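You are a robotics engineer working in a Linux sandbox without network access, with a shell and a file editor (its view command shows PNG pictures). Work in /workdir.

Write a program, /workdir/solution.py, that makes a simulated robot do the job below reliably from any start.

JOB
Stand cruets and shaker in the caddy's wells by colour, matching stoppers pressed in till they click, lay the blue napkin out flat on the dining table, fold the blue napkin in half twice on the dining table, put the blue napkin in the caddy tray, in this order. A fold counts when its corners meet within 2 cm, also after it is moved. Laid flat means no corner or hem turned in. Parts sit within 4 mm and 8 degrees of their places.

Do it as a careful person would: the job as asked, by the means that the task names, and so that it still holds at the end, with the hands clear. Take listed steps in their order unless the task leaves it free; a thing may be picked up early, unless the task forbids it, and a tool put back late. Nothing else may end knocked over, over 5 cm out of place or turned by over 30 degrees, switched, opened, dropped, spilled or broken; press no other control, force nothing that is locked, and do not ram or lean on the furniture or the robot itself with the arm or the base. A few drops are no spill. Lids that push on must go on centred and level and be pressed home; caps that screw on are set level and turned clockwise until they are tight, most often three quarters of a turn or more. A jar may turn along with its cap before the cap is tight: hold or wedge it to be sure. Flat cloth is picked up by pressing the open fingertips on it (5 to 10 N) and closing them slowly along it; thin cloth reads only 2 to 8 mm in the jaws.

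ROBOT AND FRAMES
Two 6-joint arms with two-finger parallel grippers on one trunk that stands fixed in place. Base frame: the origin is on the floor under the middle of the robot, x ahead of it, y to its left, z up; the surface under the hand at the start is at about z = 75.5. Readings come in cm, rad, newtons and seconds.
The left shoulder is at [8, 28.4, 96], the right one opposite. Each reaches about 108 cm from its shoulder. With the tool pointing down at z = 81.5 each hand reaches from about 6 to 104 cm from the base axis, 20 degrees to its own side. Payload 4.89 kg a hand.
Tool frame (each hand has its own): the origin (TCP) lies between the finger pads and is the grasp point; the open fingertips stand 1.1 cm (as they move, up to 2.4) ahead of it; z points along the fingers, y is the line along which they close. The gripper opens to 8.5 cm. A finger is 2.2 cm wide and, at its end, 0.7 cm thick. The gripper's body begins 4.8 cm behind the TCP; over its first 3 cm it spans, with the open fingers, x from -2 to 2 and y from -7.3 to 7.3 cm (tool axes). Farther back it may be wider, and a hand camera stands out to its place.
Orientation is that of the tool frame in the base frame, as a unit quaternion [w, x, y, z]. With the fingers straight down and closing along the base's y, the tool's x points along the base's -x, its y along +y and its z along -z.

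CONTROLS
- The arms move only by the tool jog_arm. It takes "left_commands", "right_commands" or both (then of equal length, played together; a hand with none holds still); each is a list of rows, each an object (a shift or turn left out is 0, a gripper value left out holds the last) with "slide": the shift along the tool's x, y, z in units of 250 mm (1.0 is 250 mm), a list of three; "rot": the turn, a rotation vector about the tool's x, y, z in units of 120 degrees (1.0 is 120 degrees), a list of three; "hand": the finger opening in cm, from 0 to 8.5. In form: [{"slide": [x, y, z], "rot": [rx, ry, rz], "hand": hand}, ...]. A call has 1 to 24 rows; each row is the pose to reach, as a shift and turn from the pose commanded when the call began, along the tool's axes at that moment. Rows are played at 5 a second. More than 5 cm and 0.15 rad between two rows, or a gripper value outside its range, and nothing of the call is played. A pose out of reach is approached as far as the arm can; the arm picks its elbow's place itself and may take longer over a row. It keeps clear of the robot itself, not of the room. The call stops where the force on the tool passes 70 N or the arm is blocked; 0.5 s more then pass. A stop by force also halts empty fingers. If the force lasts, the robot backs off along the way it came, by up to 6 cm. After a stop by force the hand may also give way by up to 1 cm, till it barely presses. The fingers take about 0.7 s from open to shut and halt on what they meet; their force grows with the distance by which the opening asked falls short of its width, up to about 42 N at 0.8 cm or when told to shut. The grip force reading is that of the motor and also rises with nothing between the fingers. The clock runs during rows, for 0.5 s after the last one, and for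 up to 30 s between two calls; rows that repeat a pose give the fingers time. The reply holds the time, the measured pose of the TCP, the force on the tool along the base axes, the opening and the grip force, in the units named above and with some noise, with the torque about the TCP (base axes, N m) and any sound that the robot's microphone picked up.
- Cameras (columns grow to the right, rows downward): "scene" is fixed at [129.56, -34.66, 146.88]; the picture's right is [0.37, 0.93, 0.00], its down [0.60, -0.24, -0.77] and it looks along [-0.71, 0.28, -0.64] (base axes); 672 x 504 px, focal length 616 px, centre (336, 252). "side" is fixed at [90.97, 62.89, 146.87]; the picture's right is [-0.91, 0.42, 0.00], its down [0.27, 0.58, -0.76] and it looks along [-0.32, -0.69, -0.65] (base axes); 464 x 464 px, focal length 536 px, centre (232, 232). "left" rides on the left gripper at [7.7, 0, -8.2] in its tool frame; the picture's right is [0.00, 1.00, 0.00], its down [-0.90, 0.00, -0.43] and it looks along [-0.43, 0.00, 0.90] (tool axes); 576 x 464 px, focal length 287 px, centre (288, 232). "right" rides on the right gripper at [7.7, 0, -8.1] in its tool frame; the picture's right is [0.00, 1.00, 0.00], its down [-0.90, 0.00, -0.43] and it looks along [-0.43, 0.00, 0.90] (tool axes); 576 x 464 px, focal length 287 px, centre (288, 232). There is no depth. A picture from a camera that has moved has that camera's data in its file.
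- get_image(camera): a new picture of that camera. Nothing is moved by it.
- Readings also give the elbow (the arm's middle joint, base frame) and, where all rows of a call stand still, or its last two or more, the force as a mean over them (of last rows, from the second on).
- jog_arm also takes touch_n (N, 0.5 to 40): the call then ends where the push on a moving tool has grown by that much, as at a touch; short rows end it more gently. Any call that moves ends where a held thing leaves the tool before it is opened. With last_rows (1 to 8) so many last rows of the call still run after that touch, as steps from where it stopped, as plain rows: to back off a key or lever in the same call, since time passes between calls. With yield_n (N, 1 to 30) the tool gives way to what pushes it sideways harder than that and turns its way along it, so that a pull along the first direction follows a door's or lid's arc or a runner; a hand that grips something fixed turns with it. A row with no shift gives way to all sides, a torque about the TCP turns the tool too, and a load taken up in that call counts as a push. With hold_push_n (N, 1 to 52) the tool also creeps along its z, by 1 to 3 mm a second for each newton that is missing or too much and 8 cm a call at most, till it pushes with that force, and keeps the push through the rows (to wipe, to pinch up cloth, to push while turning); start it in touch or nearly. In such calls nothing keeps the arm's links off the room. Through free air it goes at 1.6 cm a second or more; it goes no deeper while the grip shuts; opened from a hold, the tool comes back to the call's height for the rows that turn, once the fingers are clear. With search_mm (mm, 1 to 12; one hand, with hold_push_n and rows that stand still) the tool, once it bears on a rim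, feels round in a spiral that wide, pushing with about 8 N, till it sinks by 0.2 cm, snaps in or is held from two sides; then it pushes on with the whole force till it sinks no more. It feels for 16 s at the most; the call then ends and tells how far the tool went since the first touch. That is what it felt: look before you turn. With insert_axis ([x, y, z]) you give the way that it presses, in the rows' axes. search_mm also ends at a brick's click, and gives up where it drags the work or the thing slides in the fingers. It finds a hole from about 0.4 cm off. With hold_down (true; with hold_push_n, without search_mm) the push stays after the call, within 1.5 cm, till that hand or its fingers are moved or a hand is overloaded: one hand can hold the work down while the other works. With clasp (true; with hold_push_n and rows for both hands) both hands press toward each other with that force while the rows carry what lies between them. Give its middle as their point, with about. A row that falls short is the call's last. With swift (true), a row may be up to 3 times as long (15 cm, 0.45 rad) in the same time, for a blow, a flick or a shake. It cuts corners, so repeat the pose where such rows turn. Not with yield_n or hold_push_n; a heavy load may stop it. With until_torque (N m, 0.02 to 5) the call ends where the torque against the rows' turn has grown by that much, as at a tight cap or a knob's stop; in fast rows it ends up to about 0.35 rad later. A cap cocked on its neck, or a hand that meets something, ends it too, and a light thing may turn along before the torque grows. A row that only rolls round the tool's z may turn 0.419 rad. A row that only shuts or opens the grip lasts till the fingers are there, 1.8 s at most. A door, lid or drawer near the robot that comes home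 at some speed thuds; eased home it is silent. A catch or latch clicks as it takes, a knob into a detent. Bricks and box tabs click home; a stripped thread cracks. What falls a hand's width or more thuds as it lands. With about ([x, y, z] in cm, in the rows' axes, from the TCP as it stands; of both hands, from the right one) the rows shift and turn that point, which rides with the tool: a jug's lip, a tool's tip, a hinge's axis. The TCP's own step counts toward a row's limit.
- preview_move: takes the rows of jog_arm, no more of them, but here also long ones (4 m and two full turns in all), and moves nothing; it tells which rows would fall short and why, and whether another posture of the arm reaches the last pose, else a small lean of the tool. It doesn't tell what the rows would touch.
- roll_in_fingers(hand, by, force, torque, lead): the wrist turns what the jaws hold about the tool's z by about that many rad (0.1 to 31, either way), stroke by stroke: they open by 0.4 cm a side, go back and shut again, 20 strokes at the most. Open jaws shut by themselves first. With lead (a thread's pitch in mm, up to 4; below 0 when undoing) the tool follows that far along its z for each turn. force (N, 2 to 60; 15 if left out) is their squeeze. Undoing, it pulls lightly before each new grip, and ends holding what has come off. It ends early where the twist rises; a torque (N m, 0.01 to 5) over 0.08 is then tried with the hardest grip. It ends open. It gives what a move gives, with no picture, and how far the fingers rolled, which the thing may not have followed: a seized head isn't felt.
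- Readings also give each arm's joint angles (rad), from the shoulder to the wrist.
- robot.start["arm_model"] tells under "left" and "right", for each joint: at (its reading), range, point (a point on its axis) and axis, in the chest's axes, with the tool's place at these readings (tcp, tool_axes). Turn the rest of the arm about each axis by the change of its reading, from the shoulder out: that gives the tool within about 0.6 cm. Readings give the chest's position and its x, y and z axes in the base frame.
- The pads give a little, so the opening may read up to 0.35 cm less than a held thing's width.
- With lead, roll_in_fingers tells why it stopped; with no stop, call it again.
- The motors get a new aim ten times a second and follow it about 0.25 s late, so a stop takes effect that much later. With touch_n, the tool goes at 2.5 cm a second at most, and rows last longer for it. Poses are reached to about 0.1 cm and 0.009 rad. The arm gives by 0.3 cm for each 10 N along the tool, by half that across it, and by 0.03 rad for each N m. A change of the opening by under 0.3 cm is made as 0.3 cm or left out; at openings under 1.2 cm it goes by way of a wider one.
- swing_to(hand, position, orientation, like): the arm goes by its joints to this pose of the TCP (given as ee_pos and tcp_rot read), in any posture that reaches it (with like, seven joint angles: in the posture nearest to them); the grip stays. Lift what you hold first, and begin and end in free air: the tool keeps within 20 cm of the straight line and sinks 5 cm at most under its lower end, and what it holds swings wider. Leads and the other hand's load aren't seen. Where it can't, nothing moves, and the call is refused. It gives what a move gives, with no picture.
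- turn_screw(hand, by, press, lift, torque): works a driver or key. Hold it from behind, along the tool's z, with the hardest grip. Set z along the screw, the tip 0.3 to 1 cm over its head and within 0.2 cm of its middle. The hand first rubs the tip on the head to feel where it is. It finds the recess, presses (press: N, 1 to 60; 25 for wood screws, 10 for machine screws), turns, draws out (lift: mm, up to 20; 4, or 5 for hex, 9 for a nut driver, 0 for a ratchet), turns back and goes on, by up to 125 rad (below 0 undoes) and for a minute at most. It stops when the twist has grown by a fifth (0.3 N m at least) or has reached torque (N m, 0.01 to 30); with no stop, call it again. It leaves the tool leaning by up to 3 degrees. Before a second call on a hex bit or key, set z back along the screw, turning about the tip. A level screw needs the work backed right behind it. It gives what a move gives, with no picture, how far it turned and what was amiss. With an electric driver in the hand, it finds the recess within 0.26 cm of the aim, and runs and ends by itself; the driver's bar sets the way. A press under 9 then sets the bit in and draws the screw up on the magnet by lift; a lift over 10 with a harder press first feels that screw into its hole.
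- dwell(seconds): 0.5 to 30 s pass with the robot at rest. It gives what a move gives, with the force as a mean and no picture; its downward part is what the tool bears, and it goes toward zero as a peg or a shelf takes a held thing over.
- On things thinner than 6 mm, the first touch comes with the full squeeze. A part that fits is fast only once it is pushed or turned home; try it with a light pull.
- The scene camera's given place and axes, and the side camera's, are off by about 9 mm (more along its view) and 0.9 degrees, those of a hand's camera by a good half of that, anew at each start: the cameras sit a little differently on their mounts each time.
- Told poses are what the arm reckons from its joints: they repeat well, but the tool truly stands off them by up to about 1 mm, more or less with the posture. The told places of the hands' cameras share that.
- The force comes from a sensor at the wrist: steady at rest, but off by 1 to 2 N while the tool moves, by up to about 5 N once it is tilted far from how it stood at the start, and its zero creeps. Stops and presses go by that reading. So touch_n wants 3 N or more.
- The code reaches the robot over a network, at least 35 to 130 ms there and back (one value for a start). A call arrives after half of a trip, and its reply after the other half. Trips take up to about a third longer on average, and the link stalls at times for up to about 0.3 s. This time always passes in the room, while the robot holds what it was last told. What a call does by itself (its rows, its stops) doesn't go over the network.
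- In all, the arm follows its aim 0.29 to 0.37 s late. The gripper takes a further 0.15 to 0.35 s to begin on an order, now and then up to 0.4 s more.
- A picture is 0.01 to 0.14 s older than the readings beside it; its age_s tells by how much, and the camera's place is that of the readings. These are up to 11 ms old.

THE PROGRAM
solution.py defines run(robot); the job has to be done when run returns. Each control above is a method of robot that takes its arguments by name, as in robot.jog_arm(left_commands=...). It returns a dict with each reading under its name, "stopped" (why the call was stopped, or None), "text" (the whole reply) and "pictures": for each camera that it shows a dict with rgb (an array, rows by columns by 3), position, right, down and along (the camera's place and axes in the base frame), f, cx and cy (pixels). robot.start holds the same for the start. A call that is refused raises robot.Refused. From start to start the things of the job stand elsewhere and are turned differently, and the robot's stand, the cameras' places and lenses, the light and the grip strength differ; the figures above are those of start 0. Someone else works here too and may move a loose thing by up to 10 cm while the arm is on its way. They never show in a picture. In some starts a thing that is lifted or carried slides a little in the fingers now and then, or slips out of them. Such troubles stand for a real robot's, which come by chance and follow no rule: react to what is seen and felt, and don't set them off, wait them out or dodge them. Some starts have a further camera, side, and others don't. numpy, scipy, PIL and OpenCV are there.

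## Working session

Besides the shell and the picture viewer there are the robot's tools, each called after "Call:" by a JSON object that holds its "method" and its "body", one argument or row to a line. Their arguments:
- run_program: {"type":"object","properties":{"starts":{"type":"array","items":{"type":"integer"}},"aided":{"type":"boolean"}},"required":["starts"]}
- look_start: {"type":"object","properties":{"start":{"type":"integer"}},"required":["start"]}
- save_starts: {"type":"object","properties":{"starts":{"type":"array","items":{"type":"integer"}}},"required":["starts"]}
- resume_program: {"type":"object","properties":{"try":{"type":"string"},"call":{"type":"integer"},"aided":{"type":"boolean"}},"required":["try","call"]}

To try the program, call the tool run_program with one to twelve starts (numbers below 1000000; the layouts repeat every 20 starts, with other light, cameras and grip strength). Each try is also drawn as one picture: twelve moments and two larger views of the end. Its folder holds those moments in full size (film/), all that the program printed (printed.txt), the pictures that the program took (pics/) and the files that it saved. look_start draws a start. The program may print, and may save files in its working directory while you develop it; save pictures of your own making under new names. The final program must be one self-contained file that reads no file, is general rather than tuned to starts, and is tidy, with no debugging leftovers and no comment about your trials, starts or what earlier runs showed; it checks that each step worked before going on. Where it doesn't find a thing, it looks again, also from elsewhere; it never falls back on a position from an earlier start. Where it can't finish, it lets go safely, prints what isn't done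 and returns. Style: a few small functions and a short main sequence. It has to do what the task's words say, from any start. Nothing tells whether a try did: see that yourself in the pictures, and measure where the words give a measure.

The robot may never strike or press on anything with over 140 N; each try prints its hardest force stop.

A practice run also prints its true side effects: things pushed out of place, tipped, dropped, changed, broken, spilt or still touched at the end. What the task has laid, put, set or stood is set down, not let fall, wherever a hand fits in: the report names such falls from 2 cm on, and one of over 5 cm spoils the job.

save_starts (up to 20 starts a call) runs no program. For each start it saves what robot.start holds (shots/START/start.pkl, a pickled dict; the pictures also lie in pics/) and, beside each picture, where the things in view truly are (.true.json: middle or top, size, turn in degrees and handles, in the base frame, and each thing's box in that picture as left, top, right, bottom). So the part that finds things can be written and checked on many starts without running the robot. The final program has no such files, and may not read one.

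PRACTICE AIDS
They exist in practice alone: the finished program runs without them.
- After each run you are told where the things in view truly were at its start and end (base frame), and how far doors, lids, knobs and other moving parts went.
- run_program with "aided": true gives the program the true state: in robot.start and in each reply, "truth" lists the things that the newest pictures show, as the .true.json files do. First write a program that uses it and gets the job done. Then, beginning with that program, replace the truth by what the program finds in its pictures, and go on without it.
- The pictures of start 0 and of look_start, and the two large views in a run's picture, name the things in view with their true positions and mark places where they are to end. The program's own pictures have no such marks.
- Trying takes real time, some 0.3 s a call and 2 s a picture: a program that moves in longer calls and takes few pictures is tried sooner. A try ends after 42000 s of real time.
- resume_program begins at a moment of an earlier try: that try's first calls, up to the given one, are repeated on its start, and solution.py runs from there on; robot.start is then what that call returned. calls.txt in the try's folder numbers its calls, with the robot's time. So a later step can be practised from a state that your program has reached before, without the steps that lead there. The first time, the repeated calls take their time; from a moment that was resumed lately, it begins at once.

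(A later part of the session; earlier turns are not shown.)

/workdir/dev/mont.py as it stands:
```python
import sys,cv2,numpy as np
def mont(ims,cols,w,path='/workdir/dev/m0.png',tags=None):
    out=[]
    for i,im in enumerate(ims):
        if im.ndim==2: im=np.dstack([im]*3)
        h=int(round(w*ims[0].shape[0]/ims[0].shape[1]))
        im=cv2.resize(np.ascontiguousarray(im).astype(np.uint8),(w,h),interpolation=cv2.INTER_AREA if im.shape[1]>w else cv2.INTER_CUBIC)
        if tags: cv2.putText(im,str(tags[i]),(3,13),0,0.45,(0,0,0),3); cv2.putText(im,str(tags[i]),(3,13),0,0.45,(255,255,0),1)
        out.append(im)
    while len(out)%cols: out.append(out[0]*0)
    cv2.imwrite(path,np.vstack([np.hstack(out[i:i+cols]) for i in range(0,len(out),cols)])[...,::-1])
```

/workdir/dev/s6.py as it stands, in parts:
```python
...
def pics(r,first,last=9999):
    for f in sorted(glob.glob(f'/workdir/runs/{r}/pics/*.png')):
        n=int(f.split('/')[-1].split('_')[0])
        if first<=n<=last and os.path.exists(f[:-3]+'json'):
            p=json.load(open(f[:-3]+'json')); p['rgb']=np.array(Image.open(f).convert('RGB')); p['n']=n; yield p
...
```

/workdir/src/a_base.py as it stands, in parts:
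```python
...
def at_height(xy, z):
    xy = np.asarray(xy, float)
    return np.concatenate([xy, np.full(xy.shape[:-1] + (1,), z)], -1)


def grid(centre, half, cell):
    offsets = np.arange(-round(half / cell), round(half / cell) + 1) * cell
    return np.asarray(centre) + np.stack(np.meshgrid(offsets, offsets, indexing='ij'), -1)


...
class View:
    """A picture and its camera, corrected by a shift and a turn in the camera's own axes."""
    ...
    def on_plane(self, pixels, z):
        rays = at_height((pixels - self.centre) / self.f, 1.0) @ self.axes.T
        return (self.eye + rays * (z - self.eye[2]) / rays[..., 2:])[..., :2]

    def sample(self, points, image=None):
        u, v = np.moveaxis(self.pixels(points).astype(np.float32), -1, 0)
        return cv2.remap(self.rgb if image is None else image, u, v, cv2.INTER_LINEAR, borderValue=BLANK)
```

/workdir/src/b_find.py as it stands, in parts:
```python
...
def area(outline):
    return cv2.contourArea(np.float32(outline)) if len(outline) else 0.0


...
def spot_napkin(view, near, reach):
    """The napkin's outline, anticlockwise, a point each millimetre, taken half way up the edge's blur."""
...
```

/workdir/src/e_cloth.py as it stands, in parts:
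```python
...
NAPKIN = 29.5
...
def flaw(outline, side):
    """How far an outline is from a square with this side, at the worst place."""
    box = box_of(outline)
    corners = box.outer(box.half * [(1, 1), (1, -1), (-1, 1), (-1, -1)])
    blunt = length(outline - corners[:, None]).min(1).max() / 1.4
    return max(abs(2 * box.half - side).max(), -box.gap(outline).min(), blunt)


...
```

Call:
{"method": "run_program", "body": {
  "starts": [201,209,203,217,200,204,206,211,212,214,215,218]
}}

```text
start 201: the program ran to its end; ended at 949 s after 396 calls; force stops 0; side effects: none; picture: runs/078_start201/film.png
truly, at the start (base frame, cm): table caddy middle [66.2, -32.1, 77.0], turned -87.0 degrees; soy cruet middle [66.9, 27.5, 80.0], turned -94.0 degrees; vinegar cruet middle [75.1, 35.9, 80.0], turned -94.0 degrees; chili cruet middle [74.4, 26.9, 80.0], turned -94.0 degrees; sesame shaker middle [67.6, 36.5, 79.2], turned -94.0 degrees; black stopper middle [60.2, 38.0, 77.0], turned -94.0 degrees; white stopper middle [59.4, 27.1, 77.0], turned -94.0 degrees; red stopper middle [59.8, 32.5, 77.0], turned -94.0 degrees; blue napkin middle [66.5, 2.2, 77.4], its own corners [[57.6, -4.1, 75.7], [60.0, 4.9, 75.6], [64.3, 16.4, 77.3], [77.2, -3.6, 75.6]], 33% lying open; dining table top [85.0, 0.0, 75.5], turned 90.0 degrees; caddy tray top [63.1, -32.3, 76.1], turned -87.0 degrees; yellow drying tray middle [66.8, 32.0, 76.0], turned -94.0 degrees
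truly, at the end (base frame, cm): table caddy middle [66.2, -32.1, 77.0], turned -87.0 degrees; soy cruet middle [76.0, -23.7, 80.1], turned -95.0 degrees; vinegar cruet middle [76.2, -28.8, 80.1], turned -98.0 degrees; chili cruet middle [76.5, -34.0, 80.1], turned -92.0 degrees; sesame shaker middle [76.8, -39.2, 79.3], turned -92.0 degrees; black stopper middle [76.0, -23.7, 84.3], turned -92.0 degrees; white stopper middle [76.2, -28.8, 84.3], turned -91.0 degrees; red stopper middle [76.5, -34.0, 84.3], turned -92.0 degrees; blue napkin middle [61.7, -33.7, 76.5], its own corners [[55.5, -40.4, 76.5], [55.2, -40.2, 76.5], [54.8, -40.1, 76.4], [55.5, -40.7, 76.6]], 25% lying open; dining table top [85.0, 0.0, 75.5], turned 90.0 degrees; caddy tray top [63.1, -32.2, 76.1], turned -87.0 degrees; yellow drying tray middle [66.8, 32.0, 76.0], turned -94.0 degrees

start 209: the program ran to its end; ended at 897 s after 383 calls; force stops 0; side effects: none; picture: runs/078_start209/film.png
truly, at the start (base frame, cm): table caddy middle [64.9, -46.1, 77.0], turned -90.0 degrees; soy cruet middle [65.6, 12.5, 80.0], turned -87.0 degrees; vinegar cruet middle [72.7, 21.9, 80.0], turned -87.0 degrees; chili cruet middle [73.1, 12.9, 80.0], turned -87.0 degrees; sesame shaker middle [65.2, 21.5, 79.2], turned -87.0 degrees; black stopper middle [57.6, 22.1, 77.0], turned -87.0 degrees; white stopper middle [58.2, 11.1, 77.0], turned -87.0 degrees; red stopper middle [57.9, 16.6, 77.0], turned -87.0 degrees; blue napkin middle [66.5, -12.8, 77.4], its own corners [[57.6, -19.1, 75.7], [60.0, -10.1, 75.6], [64.3, 1.4, 77.3], [77.2, -18.6, 75.6]], 33% lying open; dining table top [85.0, -15.0, 75.5], turned 90.0 degrees; caddy tray top [61.8, -46.1, 76.1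], turned -90.0 degrees; yellow drying tray middle [64.9, 17.0, 76.0], turned -87.0 degrees
truly, at the end (base frame, cm): table caddy middle [64.9, -46.1, 77.0], turned -90.0 degrees; soy cruet middle [75.1, -38.3, 80.1], turned -57.0 degrees; vinegar cruet middle [75.1, -43.4, 80.1], turned -87.0 degrees; chili cruet middle [75.0, -48.7, 80.1], turned -80.0 degrees; sesame shaker middle [75.1, -53.9, 79.3], turned -88.0 degrees; black stopper middle [75.1, -38.3, 84.3], turned -89.0 degrees; white stopper middle [75.1, -43.4, 84.3], turned -89.0 degrees; red stopper middle [75.0, -48.7, 84.3], turned -91.0 degrees; blue napkin middle [59.9, -47.6, 76.5], its own corners [[53.7, -53.8, 76.5], [54.0, -54.8, 76.3], [53.6, -55.0, 76.2], [53.8, -54.3, 76.6]], 24% lying open; dining table top [85.0, -15.0, 75.5], turned 90.0 degrees; caddy tray top [61.8, -46.1, 76.1], turned -90.0 degrees; yellow drying tray middle [64.9, 17.0, 76.0], turned -87.0 degrees

start 203: the program ran to its end; ended at 942 s after 403 calls; force stops 0; side effects: none; picture: runs/078_start203/film.png
truly, at the start (base frame, cm): table caddy middle [65.7, -36.7, 77.0], turned -91.0 degrees; soy cruet middle [63.9, 22.6, 80.0], turned -102.0 degrees; vinegar cruet middle [73.2, 29.8, 80.0], turned -102.0 degrees; chili cruet middle [71.3, 21.0, 80.0], turned -102.0 degrees; sesame shaker middle [65.8, 31.4, 79.2], turned -102.0 degrees; black stopper middle [58.7, 34.0, 77.0], turned -102.0 degrees; white stopper middle [56.4, 23.2, 77.0], turned -102.0 degrees; red stopper middle [57.6, 28.6, 77.0], turned -102.0 degrees; blue napkin middle [66.5, -2.9, 77.4], its own corners [[57.6, -9.1, 75.7], [60.0, -0.1, 75.6], [64.3, 11.3, 77.3], [77.2, -8.7, 75.6]], 33% lying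 open; dining table top [85.0, -5.0, 75.5], turned 90.0 degrees; caddy tray top [62.6, -36.6, 76.1], turned -91.0 degrees; yellow drying tray middle [64.4, 27.1, 76.0], turned -102.0 degrees
truly, at the end (base frame, cm): table caddy middle [65.8, -36.7, 77.0], turned -91.0 degrees; soy cruet middle [76.3, -29.1, 80.1], turned -105.0 degrees; vinegar cruet middle [76.1, -34.4, 80.1], turned -104.0 degrees; chili cruet middle [76.0, -39.6, 80.1], turned -103.0 degrees; sesame shaker middle [75.9, -44.7, 79.3], turned -104.0 degrees; black stopper middle [76.3, -29.1, 84.3], turned -113.0 degrees; white stopper middle [76.1, -34.4, 84.3], turned -105.0 degrees; red stopper middle [76.0, -39.6, 84.3], turned -64.0 degrees; blue napkin middle [61.5, -38.0, 76.4], its own corners [[54.6, -44.8, 76.4], [54.8, -43.9, 76.3], [54.7, -43.9, 76.2], [54.5, -44.5, 76.5]], 26% lying open; dining table top [85.0, -5.0, 75.5], turned 90.0 degrees; caddy tray top [62.7, -36.6, 76.1], turned -91.0 degrees; yellow drying tray middle [64.4, 27.1, 76.0], turned -102.0 degrees

start 217: the program ran to its end; ended at 926 s after 387 calls; force stops 0; side effects: none; picture: runs/078_start217/film.png
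truly, at the start (base frame, cm): table caddy middle [66.7, -36.8, 77.0], turned -91.0 degrees; soy cruet middle [65.8, 22.6, 80.0], turned -92.0 degrees; vinegar cruet middle [73.6, 31.4, 80.0], turned -92.0 degrees; chili cruet middle [73.3, 22.4, 80.0], turned -92.0 degrees; sesame shaker middle [66.1, 31.6, 79.2], turned -92.0 degrees; black stopper middle [58.6, 32.8, 77.0], turned -92.0 degrees; white stopper middle [58.3, 21.8, 77.0], turned -92.0 degrees; red stopper middle [58.4, 27.3, 77.0], turned -92.0 degrees; blue napkin middle [66.5, -2.9, 77.4], its own corners [[57.6, -9.1, 75.7], [60.0, -0.1, 75.6], [64.3, 11.3, 77.3], [77.2, -8.7, 75.6]], 33% lying open; dining table top [85.0, -5.0, 75.5], turned 90.0 degrees; caddy tray top [63.6, -36.8, 76.1], turned -91.0 degrees; yellow drying tray middle [65.4, 27.1, 76.0], turned -92.0 degrees
truly, at the end (base frame, cm): table caddy middle [66.7, -36.8, 77.0], turned -91.0 degrees; soy cruet middle [77.0, -29.2, 80.1], turned -92.0 degrees; vinegar cruet middle [76.9, -34.4, 80.1], turned -94.0 degrees; chili cruet middle [76.9, -39.6, 80.1], turned -94.0 degrees; sesame shaker middle [76.7, -44.8, 79.3], turned -94.0 degrees; black stopper middle [77.0, -29.2, 84.3], turned -92.0 degrees; white stopper middle [76.9, -34.4, 84.3], turned -92.0 degrees; red stopper middle [76.9, -39.6, 84.3], turned -93.0 degrees; blue napkin middle [62.7, -38.2, 76.4], its own corners [[55.6, -44.4, 76.4], [55.5, -44.5, 76.3], [55.5, -44.4, 76.2], [55.6, -44.5, 76.7]], 25% lying open; dining table top [85.0, -5.0, 75.5], turned 90.0 degrees; caddy tray top [63.6, -36.8, 76.1], turned -91.0 degrees; yellow drying tray middle [65.4, 27.1, 76.0], turned -92.0 degrees

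start 200: the program ran to its end; ended at 866 s after 371 calls; force stops 0; side effects: none; picture: runs/078_start200/film.png
truly, at the start (base frame, cm): table caddy middle [66.0, -36.0, 77.0], turned -90.0 degrees; soy cruet middle [63.3, 21.5, 80.0], turned -90.0 degrees; vinegar cruet middle [70.8, 30.5, 80.0], turned -90.0 degrees; chili cruet middle [70.8, 21.5, 80.0], turned -90.0 degrees; sesame shaker middle [63.3, 30.5, 79.2], turned -90.0 degrees; black stopper middle [55.8, 31.6, 77.0], turned -90.0 degrees; white stopper middle [55.8, 20.6, 77.0], turned -90.0 degrees; red stopper middle [55.8, 26.1, 77.0], turned -90.0 degrees; blue napkin middle [66.5, -2.9, 77.4], its own corners [[57.6, -9.1, 75.7], [60.0, -0.1, 75.6], [64.3, 11.3, 77.3], [77.2, -8.7, 75.6]], 33% lying open; dining table top [85.0, -5.0, 75.5], turned 90.0 degrees; caddy tray top [62.9, -36.0, 76.1], turned -90.0 degrees; yellow drying tray middle [62.8, 26.0, 76.0], turned -90.0 degrees
truly, at the end (base frame, cm): table caddy middle [66.0, -36.0, 77.0], turned -90.0 degrees; soy cruet middle [76.3, -28.2, 80.1], turned -90.0 degrees; vinegar cruet middle [76.2, -33.3, 80.1], turned -92.0 degrees; chili cruet middle [76.3, -38.6, 80.1], turned -91.0 degrees; sesame shaker middle [76.3, -43.8, 79.3], turned -91.0 degrees; black stopper middle [76.3, -28.2, 84.3], turned -91.0 degrees; white stopper middle [76.2, -33.3, 84.3], turned -91.0 degrees; red stopper middle [76.3, -38.6, 84.3], turned -91.0 degrees; blue napkin middle [61.7, -37.6, 76.4], its own corners [[54.5, -43.6, 76.5], [54.6, -43.7, 76.3], [54.1, -43.7, 76.2], [54.7, -44.0, 76.7]], 26% lying open; dining table top [85.0, -5.0, 75.5], turned 90.0 degrees; caddy tray top [62.9, -36.0, 76.1],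 turned -90.0 degrees; yellow drying tray middle [62.8, 26.0, 76.0], turned -90.0 degrees

start 204: the program ran to its end; ended at 971 s after 411 calls; force stops 0; side effects: none; picture: runs/078_start204/film.png
truly, at the start (base frame, cm): table caddy middle [65.8, -36.9, 77.0], turned -92.0 degrees; soy cruet middle [65.0, 22.8, 80.0], turned -93.0 degrees; vinegar cruet middle [72.9, 31.5, 80.0], turned -93.0 degrees; chili cruet middle [72.5, 22.5, 80.0], turned -93.0 degrees; sesame shaker middle [65.4, 31.8, 79.2], turned -93.0 degrees; black stopper middle [57.9, 33.2, 77.0], turned -93.0 degrees; white stopper middle [57.4, 22.2, 77.0], turned -93.0 degrees; red stopper middle [57.7, 27.7, 77.0], turned -93.0 degrees; blue napkin middle [66.5, -2.9, 77.4], its own corners [[57.6, -9.1, 75.7], [60.0, -0.1, 75.6], [64.3, 11.3, 77.3], [77.2, -8.7, 75.6]], 33% lying open; dining table top [85.0, -5.0, 75.5], turned 90.0 degrees; caddy tray top [62.7, -36.8, 76.1], turned -92.0 degrees; yellow drying tray middle [64.7, 27.4, 76.0], turned -93.0 degrees
truly, at the end (base frame, cm): table caddy middle [65.9, -36.9, 77.0], turned -92.0 degrees; soy cruet middle [76.3, -29.4, 80.1], turned -95.0 degrees; vinegar cruet middle [76.1, -34.7, 80.1], turned -95.0 degrees; chili cruet middle [76.0, -39.9, 80.1], turned -93.0 degrees; sesame shaker middle [75.8, -45.0, 79.3], turned -96.0 degrees; black stopper middle [76.3, -29.4, 84.3], turned -94.0 degrees; white stopper middle [76.1, -34.7, 84.3], turned -94.0 degrees; red stopper middle [76.0, -39.9, 84.3], turned -96.0 degrees; blue napkin middle [61.4, -37.8, 76.4], its own corners [[54.9, -44.6, 76.4], [54.8, -44.5, 76.3], [55.0, -44.5, 76.2], [54.9, -44.6, 77.1]], 25% lying open; dining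 table top [85.0, -5.0, 75.5], turned 90.0 degrees; caddy tray top [62.8, -36.8, 76.1], turned -92.0 degrees; yellow drying tray middle [64.7, 27.4, 76.0], turned -93.0 degrees

start 206: the program ran to its end; ended at 1057 s after 428 calls; force stops 0; side effects: none; picture: runs/078_start206/film.png
truly, at the start (base frame, cm): table caddy middle [65.4, -36.8, 77.0], turned -88.0 degrees; soy cruet middle [66.0, 21.6, 80.0], turned -77.0 degrees; vinegar cruet middle [71.4, 32.0, 80.0], turned -77.0 degrees; chili cruet middle [73.4, 23.2, 80.0], turned -77.0 degrees; sesame shaker middle [64.1, 30.3, 79.2], turned -77.0 degrees; black stopper middle [56.5, 29.7, 77.0], turned -77.0 degrees; white stopper middle [58.9, 18.9, 77.0], turned -77.0 degrees; red stopper middle [57.7, 24.3, 77.0], turned -77.0 degrees; blue napkin middle [66.5, -2.9, 77.4], its own corners [[57.6, -9.1, 75.7], [60.0, -0.1, 75.6], [64.3, 11.3, 77.3], [77.2, -8.7, 75.6]], 33% lying open; dining table top [85.0, -5.0, 75.5], turned 90.0 degrees; caddy tray top [62.3, -36.9, 76.1], turned -88.0 degrees; yellow drying tray middle [64.6, 25.8, 76.0], turned -77.0 degrees
truly, at the end (base frame, cm): table caddy middle [65.5, -36.1, 77.0], turned -90.0 degrees; soy cruet middle [75.7, -28.1, 80.1], turned -77.0 degrees; vinegar cruet middle [75.8, -33.4, 80.1], turned -77.0 degrees; chili cruet middle [75.8, -38.6, 80.1], turned -77.0 degrees; sesame shaker middle [75.7, -43.8, 79.3], turned 84.0 degrees; black stopper middle [75.7, -28.1, 84.3], turned -86.0 degrees; white stopper middle [75.8, -33.4, 84.3], turned -92.0 degrees; red stopper middle [75.8, -38.6, 84.3], turned -78.0 degrees; blue napkin middle [61.5, -37.6, 76.4], its own corners [[54.7, -44.2, 76.6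], [54.9, -43.8, 76.5], [54.1, -43.7, 76.6], [55.1, -44.2, 76.9]], 26% lying open; dining table top [85.0, -5.0, 75.5], turned 90.0 degrees; caddy tray top [62.4, -36.1, 76.1], turned -90.0 degrees; yellow drying tray middle [65.0, 26.0, 76.0], turned -76.0 degrees

start 211: the program ran to its end; ended at 920 s after 394 calls; force stops 0; side effects: none; picture: runs/078_start211/film.png
truly, at the start (base frame, cm): table caddy middle [63.2, -31.8, 77.0], turned -89.0 degrees; soy cruet middle [64.4, 27.5, 80.0], turned -89.0 degrees; vinegar cruet middle [71.8, 36.6, 80.0], turned -89.0 degrees; chili cruet middle [71.9, 27.6, 80.0], turned -89.0 degrees; sesame shaker middle [64.3, 36.5, 79.2], turned -89.0 degrees; black stopper middle [56.8, 37.4, 77.0], turned -89.0 degrees; white stopper middle [56.9, 26.4, 77.0], turned -89.0 degrees; red stopper middle [56.8, 31.9, 77.0], turned -89.0 degrees; blue napkin middle [66.5, 2.1, 77.4], its own corners [[57.6, -4.1, 75.7], [60.0, 4.9, 75.6], [64.3, 16.3, 77.3], [77.2, -3.7, 75.6]], 33% lying open; dining table top [85.0, 0.0, 75.5], turned 90.0 degrees; caddy tray top [60.1, -31.8, 76.1], turned -89.0 degrees; yellow drying tray middle [63.8, 32.0, 76.0], turned -89.0 degrees
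truly, at the end (base frame, cm): table caddy middle [63.1, -31.4, 77.0], turned -90.0 degrees; soy cruet middle [73.5, -23.7, 80.1], turned -90.0 degrees; vinegar cruet middle [73.3, -28.9, 80.1], turned -94.0 degrees; chili cruet middle [73.3, -34.0, 80.1], turned -100.0 degrees; sesame shaker middle [73.3, -39.4, 79.3], turned -90.0 degrees; black stopper middle [73.5, -23.7, 84.3], turned -90.0 degrees; white stopper middle [73.3, -28.9, 84.3], turned -90.0 degrees; red stopper middle [73.3, -34.0, 84.3], turned -92.0 degrees; blue napkin middle [58.6, -33.1, 76.5], its own corners [[52.3, -38.8, 76.6], [52.0, -39.5, 76.4], [51.5, -39.4, 76.2], [52.2, -39.5, 77.1]], 25% lying open; dining table top [85.0, 0.0, 75.5], turned 90.0 degrees; caddy tray top [60.0, -31.4, 76.1], turned -90.0 degrees; yellow drying tray middle [63.9, 31.9, 76.0], turned -90.0 degrees

start 212: the program ran to its end; ended at 909 s after 393 calls; force stops 0; side effects: none; picture: runs/078_start212/film.png
truly, at the start (base frame, cm): table caddy middle [70.0, -27.4, 77.0], turned -95.0 degrees; soy cruet middle [68.0, 32.0, 80.0], turned -116.0 degrees; vinegar cruet middle [78.7, 36.8, 80.0], turned -116.0 degrees; chili cruet middle [74.8, 28.7, 80.0], turned -116.0 degrees; sesame shaker middle [71.9, 40.1, 79.2], turned -116.0 degrees; black stopper middle [65.6, 44.3, 77.0], turned -116.0 degrees; white stopper middle [60.8, 34.4, 77.0], turned -116.0 degrees; red stopper middle [63.2, 39.3, 77.0], turned -116.0 degrees; blue napkin middle [71.5, 7.1, 77.4], its own corners [[62.6, 0.9, 75.7], [65.0, 9.9, 75.6], [69.3, 21.3, 77.3], [82.2, 1.3, 75.6]], 33% lying open; dining table top [90.0, 5.0, 75.5], turned 90.0 degrees; caddy tray top [66.9, -27.2, 76.1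], turned -95.0 degrees; yellow drying tray middle [69.5, 36.3, 76.0], turned -116.0 degrees
truly, at the end (base frame, cm): table caddy middle [70.1, -27.4, 77.0], turned -95.0 degrees; soy cruet middle [80.9, -20.4, 80.1], turned -121.0 degrees; vinegar cruet middle [80.5, -25.7, 80.1], turned -120.0 degrees; chili cruet middle [80.1, -30.8, 80.1], turned -121.0 degrees; sesame shaker middle [79.7, -35.9, 79.3], turned -121.0 degrees; black stopper middle [80.9, -20.4, 84.3], turned -121.0 degrees; white stopper middle [80.5, -25.7, 84.3], turned -120.0 degrees; red stopper middle [80.1, -30.8, 84.3], turned -120.0 degrees; blue napkin middle [66.5, -28.8, 76.5], its own corners [[60.2, -34.7, 76.6], [59.9, -34.6, 76.2], [60.1, -34.9, 76.2], [58.8, -34.2, 76.3]], 25% lying open; dining table top [90.0, 5.0, 75.5], turned 90.0 degrees; caddy tray top [67.0, -27.2, 76.1], turned -95.0 degrees; yellow drying tray middle [69.5, 36.3, 76.0], turned -116.0 degrees

start 214: the program ran to its end; ended at 1002 s after 406 calls; force stops 0; side effects: none; picture: runs/078_start214/film.png
truly, at the start (base frame, cm): table caddy middle [66.0, -36.0, 77.0], turned -90.0 degrees; soy cruet middle [64.7, 21.7, 80.0], turned -102.0 degrees; vinegar cruet middle [73.9, 28.9, 80.0], turned -102.0 degrees; chili cruet middle [72.0, 20.1, 80.0], turned -102.0 degrees; sesame shaker middle [66.6, 30.5, 79.2], turned -102.0 degrees; black stopper middle [59.4, 33.1, 77.0], turned -102.0 degrees; white stopper middle [57.1, 22.4, 77.0], turned -102.0 degrees; red stopper middle [58.3, 27.7, 77.0], turned -102.0 degrees; blue napkin middle [66.5, -2.9, 77.4], its own corners [[57.6, -9.1, 75.7], [60.0, -0.1, 75.6], [64.3, 11.3, 77.3], [77.2, -8.7, 75.6]], 33%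 lying open; dining table top [85.0, -5.0, 75.5], turned 90.0 degrees; caddy tray top [62.9, -36.0, 76.1], turned -90.0 degrees; yellow drying tray middle [65.1, 26.2, 76.0], turned -102.0 degrees
truly, at the end (base frame, cm): table caddy middle [66.4, -35.3, 77.0], turned -93.0 degrees; soy cruet middle [77.1, -28.1, 80.1], turned -104.0 degrees; vinegar cruet middle [76.8, -33.3, 80.1], turned -105.0 degrees; chili cruet middle [76.5, -38.6, 80.1], turned -106.0 degrees; sesame shaker middle [76.2, -43.7, 79.3], turned -111.0 degrees; black stopper middle [77.1, -28.1, 84.3], turned -107.0 degrees; white stopper middle [76.8, -33.3, 84.3], turned -104.0 degrees; red stopper middle [76.5, -38.6, 84.3], turned -107.0 degrees; blue napkin middle [61.3, -36.4, 76.5], its own corners [[55.0, -42.6, 76.4], [54.5, -42.6, 76.3], [54.5, -42.8, 76.2], [55.1, -42.8, 76.5]], 24% lying open; dining table top [85.0, -5.0, 75.5], turned 90.0 degrees; caddy tray top [63.3, -35.2, 76.1], turned -93.0 degrees; yellow drying tray middle [65.1, 26.2, 76.0], turned -102.0 degrees

start 215: the program ran to its end; ended at 908 s after 377 calls; force stops 0; side effects: none; picture: runs/078_start215/film.png
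truly, at the start (base frame, cm): table caddy middle [65.0, -47.3, 77.0], turned -85.0 degrees; soy cruet middle [65.5, 12.3, 80.0], turned -93.0 degrees; vinegar cruet middle [73.3, 21.0, 80.0], turned -93.0 degrees; chili cruet middle [72.9, 12.0, 80.0], turned -93.0 degrees; sesame shaker middle [65.9, 21.3, 79.2], turned -93.0 degrees; black stopper middle [58.4, 22.6, 77.0], turned -93.0 degrees; white stopper middle [57.9, 11.7, 77.0], turned -93.0 degrees; red stopper middle [58.2, 17.2, 77.0], turned -93.0 degrees; blue napkin middle [66.5, -12.8, 77.4], its own corners [[57.6, -19.1, 75.7], [60.0, -10.1, 75.6], [64.3, 1.4, 77.3], [77.2, -18.6, 75.6]], 33% lying open; dining table top [85.0, -15.0, 75.5], turned 90.0 degrees; caddy tray top [61.9, -47.6, 76.1], turned -85.0 degrees; yellow drying tray middle [65.2, 16.8, 76.0], turned -93.0 degrees
truly, at the end (base frame, cm): table caddy middle [64.9, -47.0, 77.0], turned -86.0 degrees; soy cruet middle [74.5, -38.4, 80.1], turned -107.0 degrees; vinegar cruet middle [75.0, -43.7, 80.1], turned -89.0 degrees; chili cruet middle [75.2, -48.9, 80.1], turned -89.0 degrees; sesame shaker middle [75.5, -54.1, 79.3], turned -90.0 degrees; black stopper middle [74.5, -38.4, 84.3], turned -137.0 degrees; white stopper middle [75.0, -43.7, 84.3], turned -112.0 degrees; red stopper middle [75.2, -48.9, 84.3], turned -135.0 degrees; blue napkin middle [60.1, -48.9, 76.4], its own corners [[54.7, -55.9, 76.4], [54.5, -56.0, 76.3], [53.9, -56.0, 76.2], [54.4, -55.9, 76.6]], 25% lying open; dining table top [85.0, -15.0, 75.5], turned 90.0 degrees; caddy tray top [61.8, -47.2, 76.1], turned -86.0 degrees; yellow drying tray middle [65.2, 16.9, 76.0], turned -93.0 degrees

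start 218: the program ran to its end; ended at 936 s after 400 calls; force stops 0; side effects: none; picture: runs/078_start218/film.png
truly, at the start (base frame, cm): table caddy middle [66.0, -26.0, 77.0], turned -90.0 degrees; soy cruet middle [65.1, 32.7, 80.0], turned -78.0 degrees; vinegar cruet middle [70.6, 43.0, 80.0], turned -78.0 degrees; chili cruet middle [72.5, 34.2, 80.0], turned -78.0 degrees; sesame shaker middle [63.3, 41.5, 79.2], turned -78.0 degrees; black stopper middle [55.7, 40.9, 77.0], turned -78.0 degrees; white stopper middle [58.0, 30.1, 77.0], turned -78.0 degrees; red stopper middle [56.9, 35.5, 77.0], turned -78.0 degrees; blue napkin middle [66.5, 7.1, 77.4], its own corners [[57.6, 0.9, 75.7], [60.0, 9.9, 75.6], [64.3, 21.3, 77.3], [77.2, 1.3, 75.6]], 33% lying open; dining table top [85.0, 5.0, 75.5], turned 90.0 degrees; caddy tray top [62.9, -26.0, 76.1], turned -90.0 degrees; yellow drying tray middle [63.7, 37.0, 76.0], turned -78.0 degrees
truly, at the end (base frame, cm): table caddy middle [66.1, -25.6, 77.0], turned -91.0 degrees; soy cruet middle [76.5, -18.0, 80.1], turned -80.0 degrees; vinegar cruet middle [76.4, -23.3, 80.1], turned -81.0 degrees; chili cruet middle [76.2, -28.4, 80.1], turned -81.0 degrees; sesame shaker middle [76.2, -33.6, 79.3], turned -80.0 degrees; black stopper middle [76.5, -18.0, 84.3], turned -80.0 degrees; white stopper middle [76.4, -23.3, 84.3], turned -80.0 degrees; red stopper middle [76.2, -28.4, 84.3], turned -80.0 degrees; blue napkin middle [61.5, -27.1, 76.4], its own corners [[54.2, -32.6, 76.4], [54.5, -33.6, 76.2], [54.0, -33.4, 76.2], [54.7, -33.7, 76.7]], 26% lying open; dining table top [85.0, 5.0, 75.5], turned 90.0 degrees; caddy tray top [63.0, -25.6, 76.1], turned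 -91.0 degrees; yellow drying tray middle [63.7, 37.0, 76.0], turned -78.0 degrees
```

```bash
cd /workdir; ls runs/078_start201 runs/078_start201/film; ls runs/078_start201/pics | head -20; ls runs/078_start201/pics | wc -l; for d in runs/078_*; do echo "== $d: $(cat $d/printed.txt | head -5)"; done; head -c 1500 runs/078_start201/calls.txt; cat dev/s5.py dev/s6.py
```

```text
runs/078_start201:
calls.txt
film
film.png
pics
printed.txt
solution.py

runs/078_start201/film:
00_0s.png
01_30s.png
02_59s.png
03_88s.png
04_144s.png
05_215s.png
06_310s.png
07_432s.png
08_605s.png
09_709s.png
10_834s.png
11_949s.png
000_left.json
000_left.png
000_right.json
000_right.png
000_scene.json
000_scene.png
000_side.json
000_side.png
003_scene.json
003_scene.png
006_right.json
006_right.png
009_right.json
009_right.png
012_scene.json
012_scene.png
014_left.json
014_left.png
017_left.json
017_left.png
210
== runs/078_start200: 
== runs/078_start201: 
== runs/078_start203: 
== runs/078_start204: 
== runs/078_start206: 
== runs/078_start209: 
== runs/078_start211: 
== runs/078_start212: 
== runs/078_start214: 
== runs/078_start215: 
== runs/078_start217: 
== runs/078_start218: 
1 1.8 s jog_arm
2 4.3 s jog_arm
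3 4.4 s get_image
4 12.7 s jog_arm
5 12.8 s get_image
6 18.9 s jog_arm
7 18.9 s get_image
8 24.0 s jog_arm
9 24.1 s get_image
10 27.2 s jog_arm
11 27.3 s get_image
12 30.1 s jog_arm
13 30.2 s get_image
14 33.2 s jog_arm
15 33.3 s get_image
16 35.9 s jog_arm
17 36.0 s get_image
18 41.1 s jog_arm
19 41.2 s get_image
20 44.3 s jog_arm
21 44.4 s get_image
22 48.0 s jog_arm
23 51.0 s jog_arm
24 53.4 s jog_arm
25 55.1 s jog_arm
26 59.1 s jog_arm
27 62.0 s jog_arm
28 62.1 s get_image
29 65.8 s jog_arm
30 65.9 s get_image
31 69.7 s jog_arm
32 69.8 s get_image
33 73.4 s jog_arm
34 73.5 s get_image
35 77.2 s jog_arm
36 77.2 s get_image
37 80.9 s jog_arm
38 81.0 s get_image
39 84.7 s jog_arm
40 84.8 s get_image
41 87.9 s jog_arm
42 88.0 s get_image
43 91.6 s jog_arm
44 91.7 s get_image
45 96.8 s jog_arm
46 96.9 s get_image
47 101.4 s jog_arm
48 101.5 s get_image
49 105.0 s jog_arm
50 105.2 s get_image
51 108.6 s jog_arm
52 108.7 s get_image
53 112.8 s jog_arm
54 112.9 s get_image
55 118.2 s jog_arm
56 118.3 s get_image
57 123.1 s jog_arm
58 123.2 s get_image
59 128.5 s jog_arm
60 128.6 s get_image
61 128.7 s get_image
62 132.3 s jog_arm
63 132.4 s get_image
64 132.5 s get_image
65 134.7 s jog_arm
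66 134.8 s get_image
67 134.9 s get_image
68 138.5 s jog_arm
69 138.6 s get_image
70 138.7 s get_image
71 144.4 s jog_arm
72 149.8 s jog_arm
73 149.9 s get_image
74 155.9 s jog_arm
75 156.1 s get_image
76 159.1 s get_image
77 162.3 s jog_arm
78 162.5 s get_image
from mont import *
import sys,glob
from PIL import Image
import numpy as np
# s5.py RUN_start n,n,.. width cols : pictures the program took
ims=[];T=[]
for n in sys.argv[2].split(','):
    for f in glob.glob(f'/workdir/runs/{sys.argv[1]}/pics/{int(n):03d}_*.png'): ims.append(np.array(Image.open(f).convert('RGB'))); T.append(f.split('/')[-1][:-4])
mont(ims,int(sys.argv[4]),int(sys.argv[3]),tags=T)
from ev import *
import json
from PIL import Image
# s6.py RUN_start first width cols [last]: napkin in the program's own pictures, rectified
def pics(r,first,last=9999):
    for f in sorted(glob.glob(f'/workdir/runs/{r}/pics/*.png')):
        n=int(f.split('/')[-1].split('_')[0])
        if first<=n<=last and os.path.exists(f[:-3]+'json'):
            p=json.load(open(f[:-3]+'json')); p['rgb']=np.array(Image.open(f).convert('RGB')); p['n']=n; yield p
if __name__=='__main__':
    P=list(pics(sys.argv[1],int(sys.argv[2]),int(sys.argv[5]) if len(sys.argv)>5 else 9999)); ims=[];T=[]
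    for k,p in enumerate(P):
        if k+1<len(P) and P[k+1]['n']-p['n']<=3: continue
        v=View(p,np.zeros(6)); c=v.on_plane(np.array([288,150.]),0); s=spot_napkin(v,c,13)
        if s is None: continue
        ims.append(v.sample(at_height(grid(s.xy,21,.14)[::-1,::-1],.3))); T.append('%d A%.2f F%.1f'%(p['n'],area(s.outline)/NAPKIN**2,flaw(s.outline,NAPKIN)))
    mont(ims,int(sys.argv[4]),int(sys.argv[3]),tags=T)
```

View /workdir/runs/078_start201/film.png

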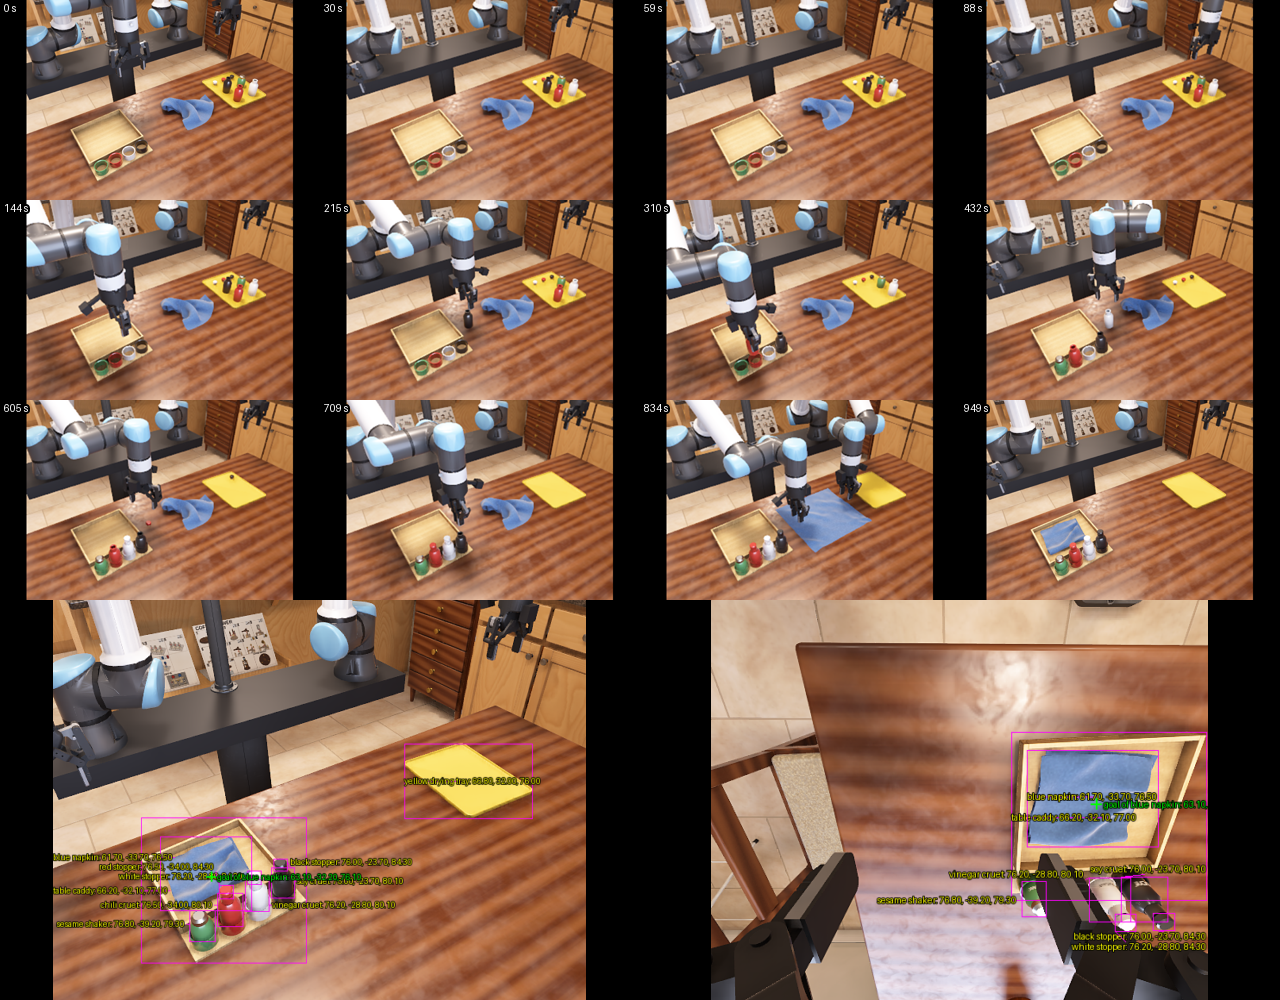

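```bash
cd /workdir/dev; cat > t21.py <<'EOF'
import numpy as np, itertools
E={201:([63.1,-32.2],-87,[[55.5,-40.4,76.5],[55.2,-40.2,76.5],[54.8,-40.1,76.4],[55.5,-40.7,76.6]],[[76.0,-23.7],[76.2,-28.8],[76.5,-34.0],[76.8,-39.2]]),
209:([61.8,-46.1],-90,[[53.7,-53.8,76.5],[54.0,-54.8,76.3],[53.6,-55.0,76.2],[53.8,-54.3,76.6]],[[75.1,-38.3],[75.1,-43.4],[75.0,-48.7],[75.1,-53.9]]),
203:([62.7,-36.6],-91,[[54.6,-44.8,76.4],[54.8,-43.9,76.3],[54.7,-43.9,76.2],[54.5,-44.5,76.5]],[[76.3,-29.1],[76.1,-34.4],[76.0,-39.6],[75.9,-44.7]]),
217:([63.6,-36.8],-91,[[55.6,-44.4,76.4],[55.5,-44.5,76.3],[55.5,-44.4,76.2],[55.6,-44.5,76.7]],[[77.0,-29.2],[76.9,-34.4],[76.9,-39.6],[76.7,-44.8]]),
200:([62.9,-36.0],-90,[[54.5,-43.6,76.5],[54.6,-43.7,76.3],[54.1,-43.7,76.2],[54.7,-44.0,76.7]],[[76.3,-28.2],[76.2,-33.3],[76.3,-38.6],[76.3,-43.8]]),
204:([62.8,-36.8],-92,[[54.9,-44.6,76.4],[54.8,-44.5,76.3],[55.0,-44.5,76.2],[54.9,-44.6,77.1]],[[76.3,-29.4],[76.1,-34.7],[76.0,-39.9],[75.8,-45.0]]),
206:([62.4,-36.1],-90,[[54.7,-44.2,76.6],[54.9,-43.8,76.5],[54.1,-43.7,76.6],[55.1,-44.2,76.9]],[[75.7,-28.1],[75.8,-33.4],[75.8,-38.6],[75.7,-43.8]]),
211:([60.0,-31.4],-90,[[52.3,-38.8,76.6],[52.0,-39.5,76.4],[51.5,-39.4,76.2],[52.2,-39.5,77.1]],[[73.5,-23.7],[73.3,-28.9],[73.3,-34.0],[73.3,-39.4]]),
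212:([67.0,-27.2],-95,[[60.2,-34.7,76.6],[59.9,-34.6,76.2],[60.1,-34.9,76.2],[58.8,-34.2,76.3]],[[80.9,-20.4],[80.5,-25.7],[80.1,-30.8],[79.7,-35.9]]),
214:([63.3,-35.2],-93,[[55.0,-42.6,76.4],[54.5,-42.6,76.3],[54.5,-42.8,76.2],[55.1,-42.8,76.5]],[[77.1,-28.1],[76.8,-33.3],[76.5,-38.6],[76.2,-43.7]]),
215:([61.8,-47.2],-86,[[54.7,-55.9,76.4],[54.5,-56.0,76.3],[53.9,-56.0,76.2],[54.4,-55.9,76.6]],[[74.5,-38.4],[75.0,-43.7],[75.2,-48.9],[75.5,-54.1]]),
218:([63.0,-25.6],-91,[[54.2,-32.6,76.4],[54.5,-33.6,76.2],[54.0,-33.4,76.2],[54.7,-33.7,76.7]],[[76.5,-18.0],[76.4,-23.3],[76.2,-28.4],[76.2,-33.6]])}
for s,(c,a,K,B) in E.items():
    K=np.array(K); a=np.radians(a+90); R=np.array([[np.cos(a),np.sin(a)],[-np.sin(a),np.cos(a)]])
    W=np.array(c)+np.array([(13.3,5.2*k) for k in (1.5,.5,-.5,-1.5)])@R
    print(s,'gap %.2f'%max(np.linalg.norm(p-q) for p,q in itertools.combinations(K,2)),'well off',np.linalg.norm(W-B,axis=1).round(2),'corners in tray axes',((K[:,:2]-c)@R.T).min(0).round(1))
EOF
python t21.py
cat > s7.py <<'EOF'
from s6 import *
import re
ims=[];T=[]
for d in sorted(glob.glob(f'/workdir/runs/{sys.argv[1]}_*'))[int(sys.argv[2]):int(sys.argv[3])]:
    r=d.split('/')[-1]; last=len(open(d+'/calls.txt').read().strip().split('\n'))
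    P=list(pics(r,last-75)); got=[]
    for k,p in enumerate(P):
        v=View(p,np.zeros(6)); c=v.on_plane(np.array([288,150.]),0); s=spot_napkin(v,c,13)
        if s is None: continue
        got.append((p['n'],area(s.outline)/NAPKIN**2,s,v))
    flat=[g for g in got if g[1]>0.9][-1]; after=[g for g in got if g[0]>flat[0]]
    sel=[flat,after[0],after[2],after[-1]]
    for (n,A,s,v),side in zip(sel,(NAPKIN,0,15.15,15.15)):
        ims.append(v.sample(at_height(grid(s.xy,19 if A>.4 else 13,.12 if A>.4 else .12*13/19)[::-1,::-1],.3))); T.append('%s #%d A%.2f F%.1f'%(r[-3:],n,A,flaw(s.outline,side) if side else 0))
mont(ims,8,200,tags=T)
EOF
python s7.py 078 0 12
```

```text
201 gap 0.94 well off [0.03 0.12 0.1  0.09] corners in tray axes [-8.7 -8.1]
209 gap 1.24 well off [0.  0.1 0.1 0. ] corners in tray axes [-8.2 -8.9]
203 gap 0.93 well off [0.18 0.18 0.17 0.08] corners in tray axes [-8.1 -8.3]
217 gap 0.52 well off [0.05 0.05 0.06 0.07] corners in tray axes [-8.  -7.8]
200 gap 0.84 well off [0.1 0.1 0.1 0.1] corners in tray axes [-8.8 -8. ]
204 gap 0.91 well off [0.09 0.09 0.04 0.06] corners in tray axes [-7.7 -8.1]
206 gap 1.16 well off [0.2  0.14 0.14 0.1 ] corners in tray axes [-8.3 -8.1]
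211 gap 1.14 well off [0.22 0.1  0.   0.2 ] corners in tray axes [-8.5 -8.1]
212 gap 1.52 well off [0.19 0.07 0.17 0.26] corners in tray axes [-7.6 -8.3]
214 gap 0.67 well off [0.11 0.08 0.12 0.03] corners in tray axes [-8.4 -8.1]
215 gap 0.83 well off [0.09 0.12 0.06 0.12] corners in tray axes [-8.5 -8.3]
218 gap 1.24 well off [0.07 0.09 0.06 0.05] corners in tray axes [-8.9 -8.2]
```

View /workdir/dev/m0.png

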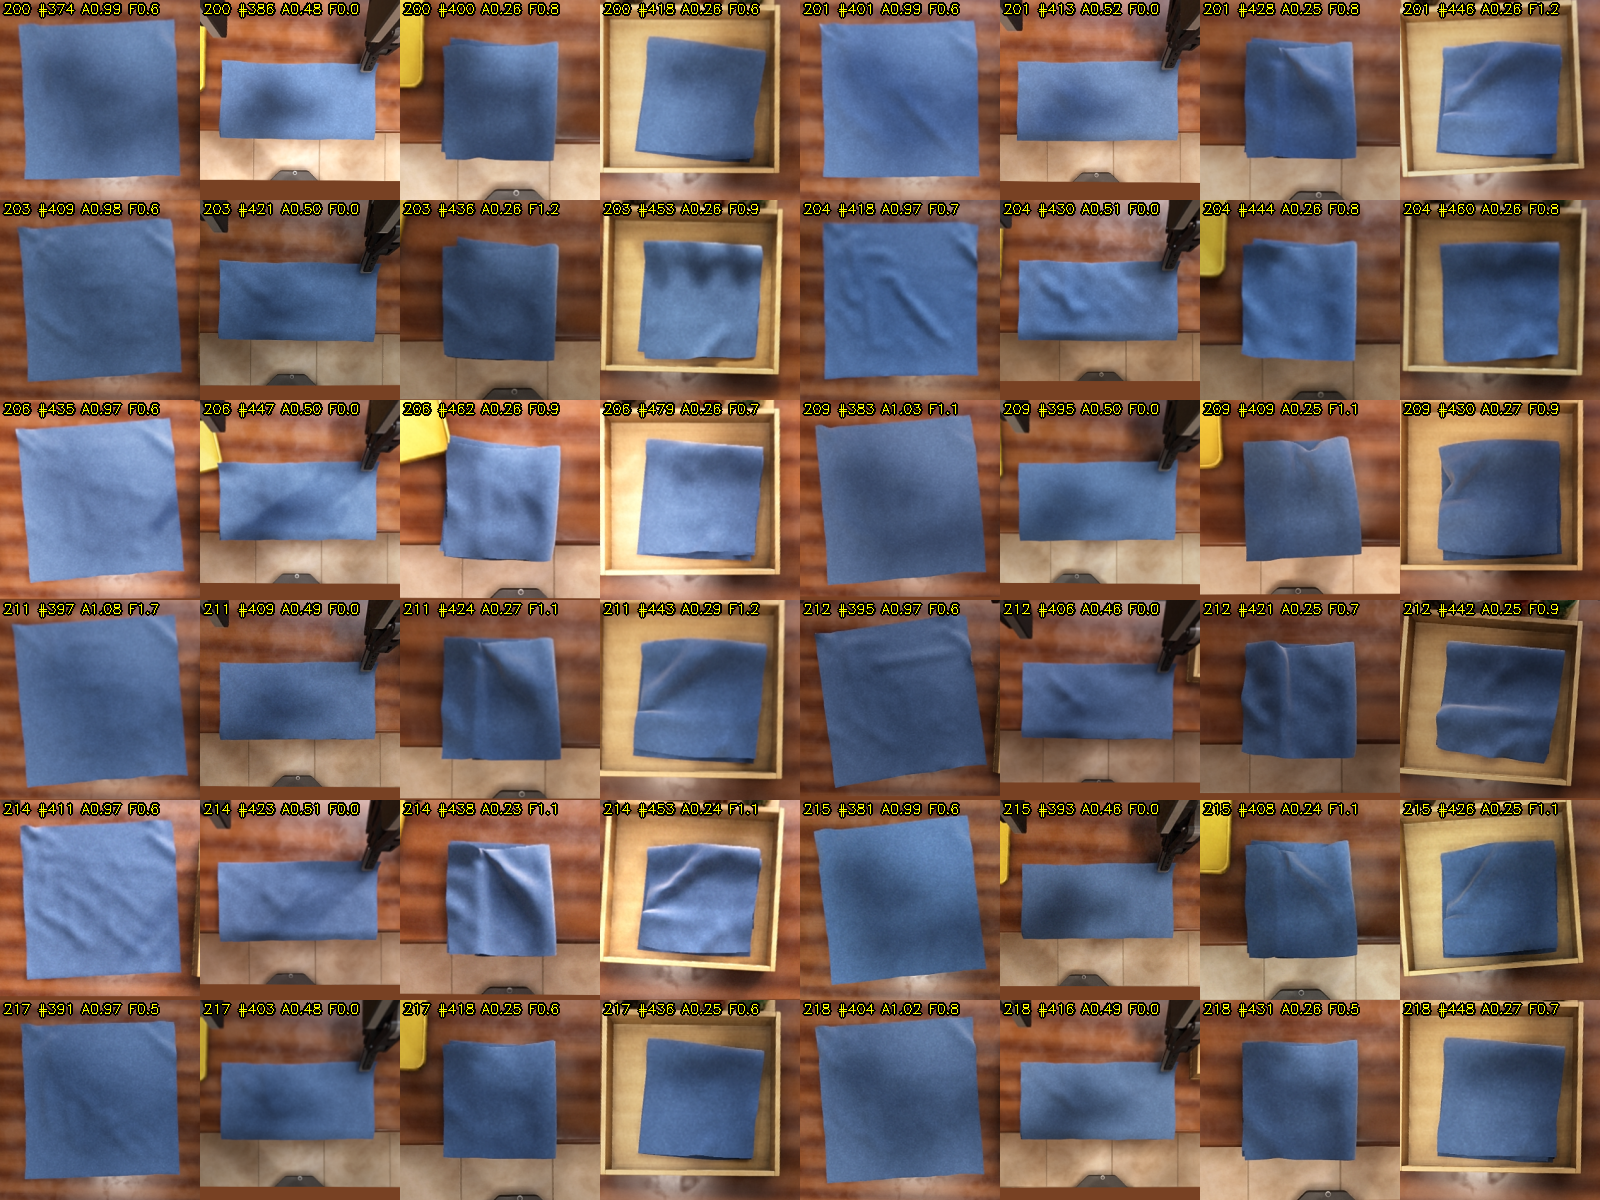

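```bash
cd /workdir; for d in runs/078_*; do echo "$d: $(awk '{print $4}' $d/calls.txt | sort | uniq -c | tr -s ' ' | tr '\n' ';') dwells at: $(grep dwell $d/calls.txt | awk '{printf "%s(%ss) ", $1,$2}')"; done; cmp solution.py versions/v2.py && echo same
```

```text
runs/078_start200:  4 dwell; 97 get_image; 270 jog_arm; dwells at: 286(648.0s) 304(691.7s) 306(696.1s) 360(846.1s) 
runs/078_start201:  4 dwell; 101 get_image; 291 jog_arm; dwells at: 305(706.8s) 324(753.5s) 326(757.8s) 385(929.0s) 
runs/078_start203:  5 dwell; 100 get_image; 298 jog_arm; dwells at: 246(547.2s) 317(719.6s) 336(765.8s) 338(770.1s) 392(921.9s) 
runs/078_start204:  3 dwell; 100 get_image; 308 jog_arm; dwells at: 295(668.7s) 314(714.8s) 316(718.8s) 
runs/078_start206:  6 dwell; 112 get_image; 310 jog_arm; dwells at: 141(334.9s) 160(375.1s) 255(622.9s) 361(876.3s) 363(881.2s) 417(1036.7s) 
runs/078_start209:  4 dwell; 101 get_image; 278 jog_arm; dwells at: 167(380.3s) 302(690.5s) 304(694.9s) 372(878.1s) 
runs/078_start211:  6 dwell; 100 get_image; 288 jog_arm; dwells at: 103(216.3s) 122(276.7s) 137(310.0s) 306(699.8s) 326(743.4s) 328(747.7s) 
runs/078_start212:  4 dwell; 99 get_image; 290 jog_arm; dwells at: 165(355.8s) 322(727.9s) 324(732.2s) 382(887.8s) 
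runs/078_start214:  4 dwell; 100 get_image; 302 jog_arm; dwells at: 134(286.8s) 199(463.9s) 336(815.1s) 338(819.4s) 
runs/078_start215:  6 dwell; 97 get_image; 274 jog_arm; dwells at: 96(211.2s) 260(603.1s) 275(640.4s) 294(687.5s) 296(691.7s) 366(887.2s) 
runs/078_start217:  3 dwell; 96 get_image; 288 jog_arm; dwells at: 315(736.5s) 317(740.7s) 376(906.6s) 
runs/078_start218:  3 dwell; 100 get_image; 297 jog_arm; dwells at: 317(724.8s) 319(729.2s) 389(914.9s) 
same
```

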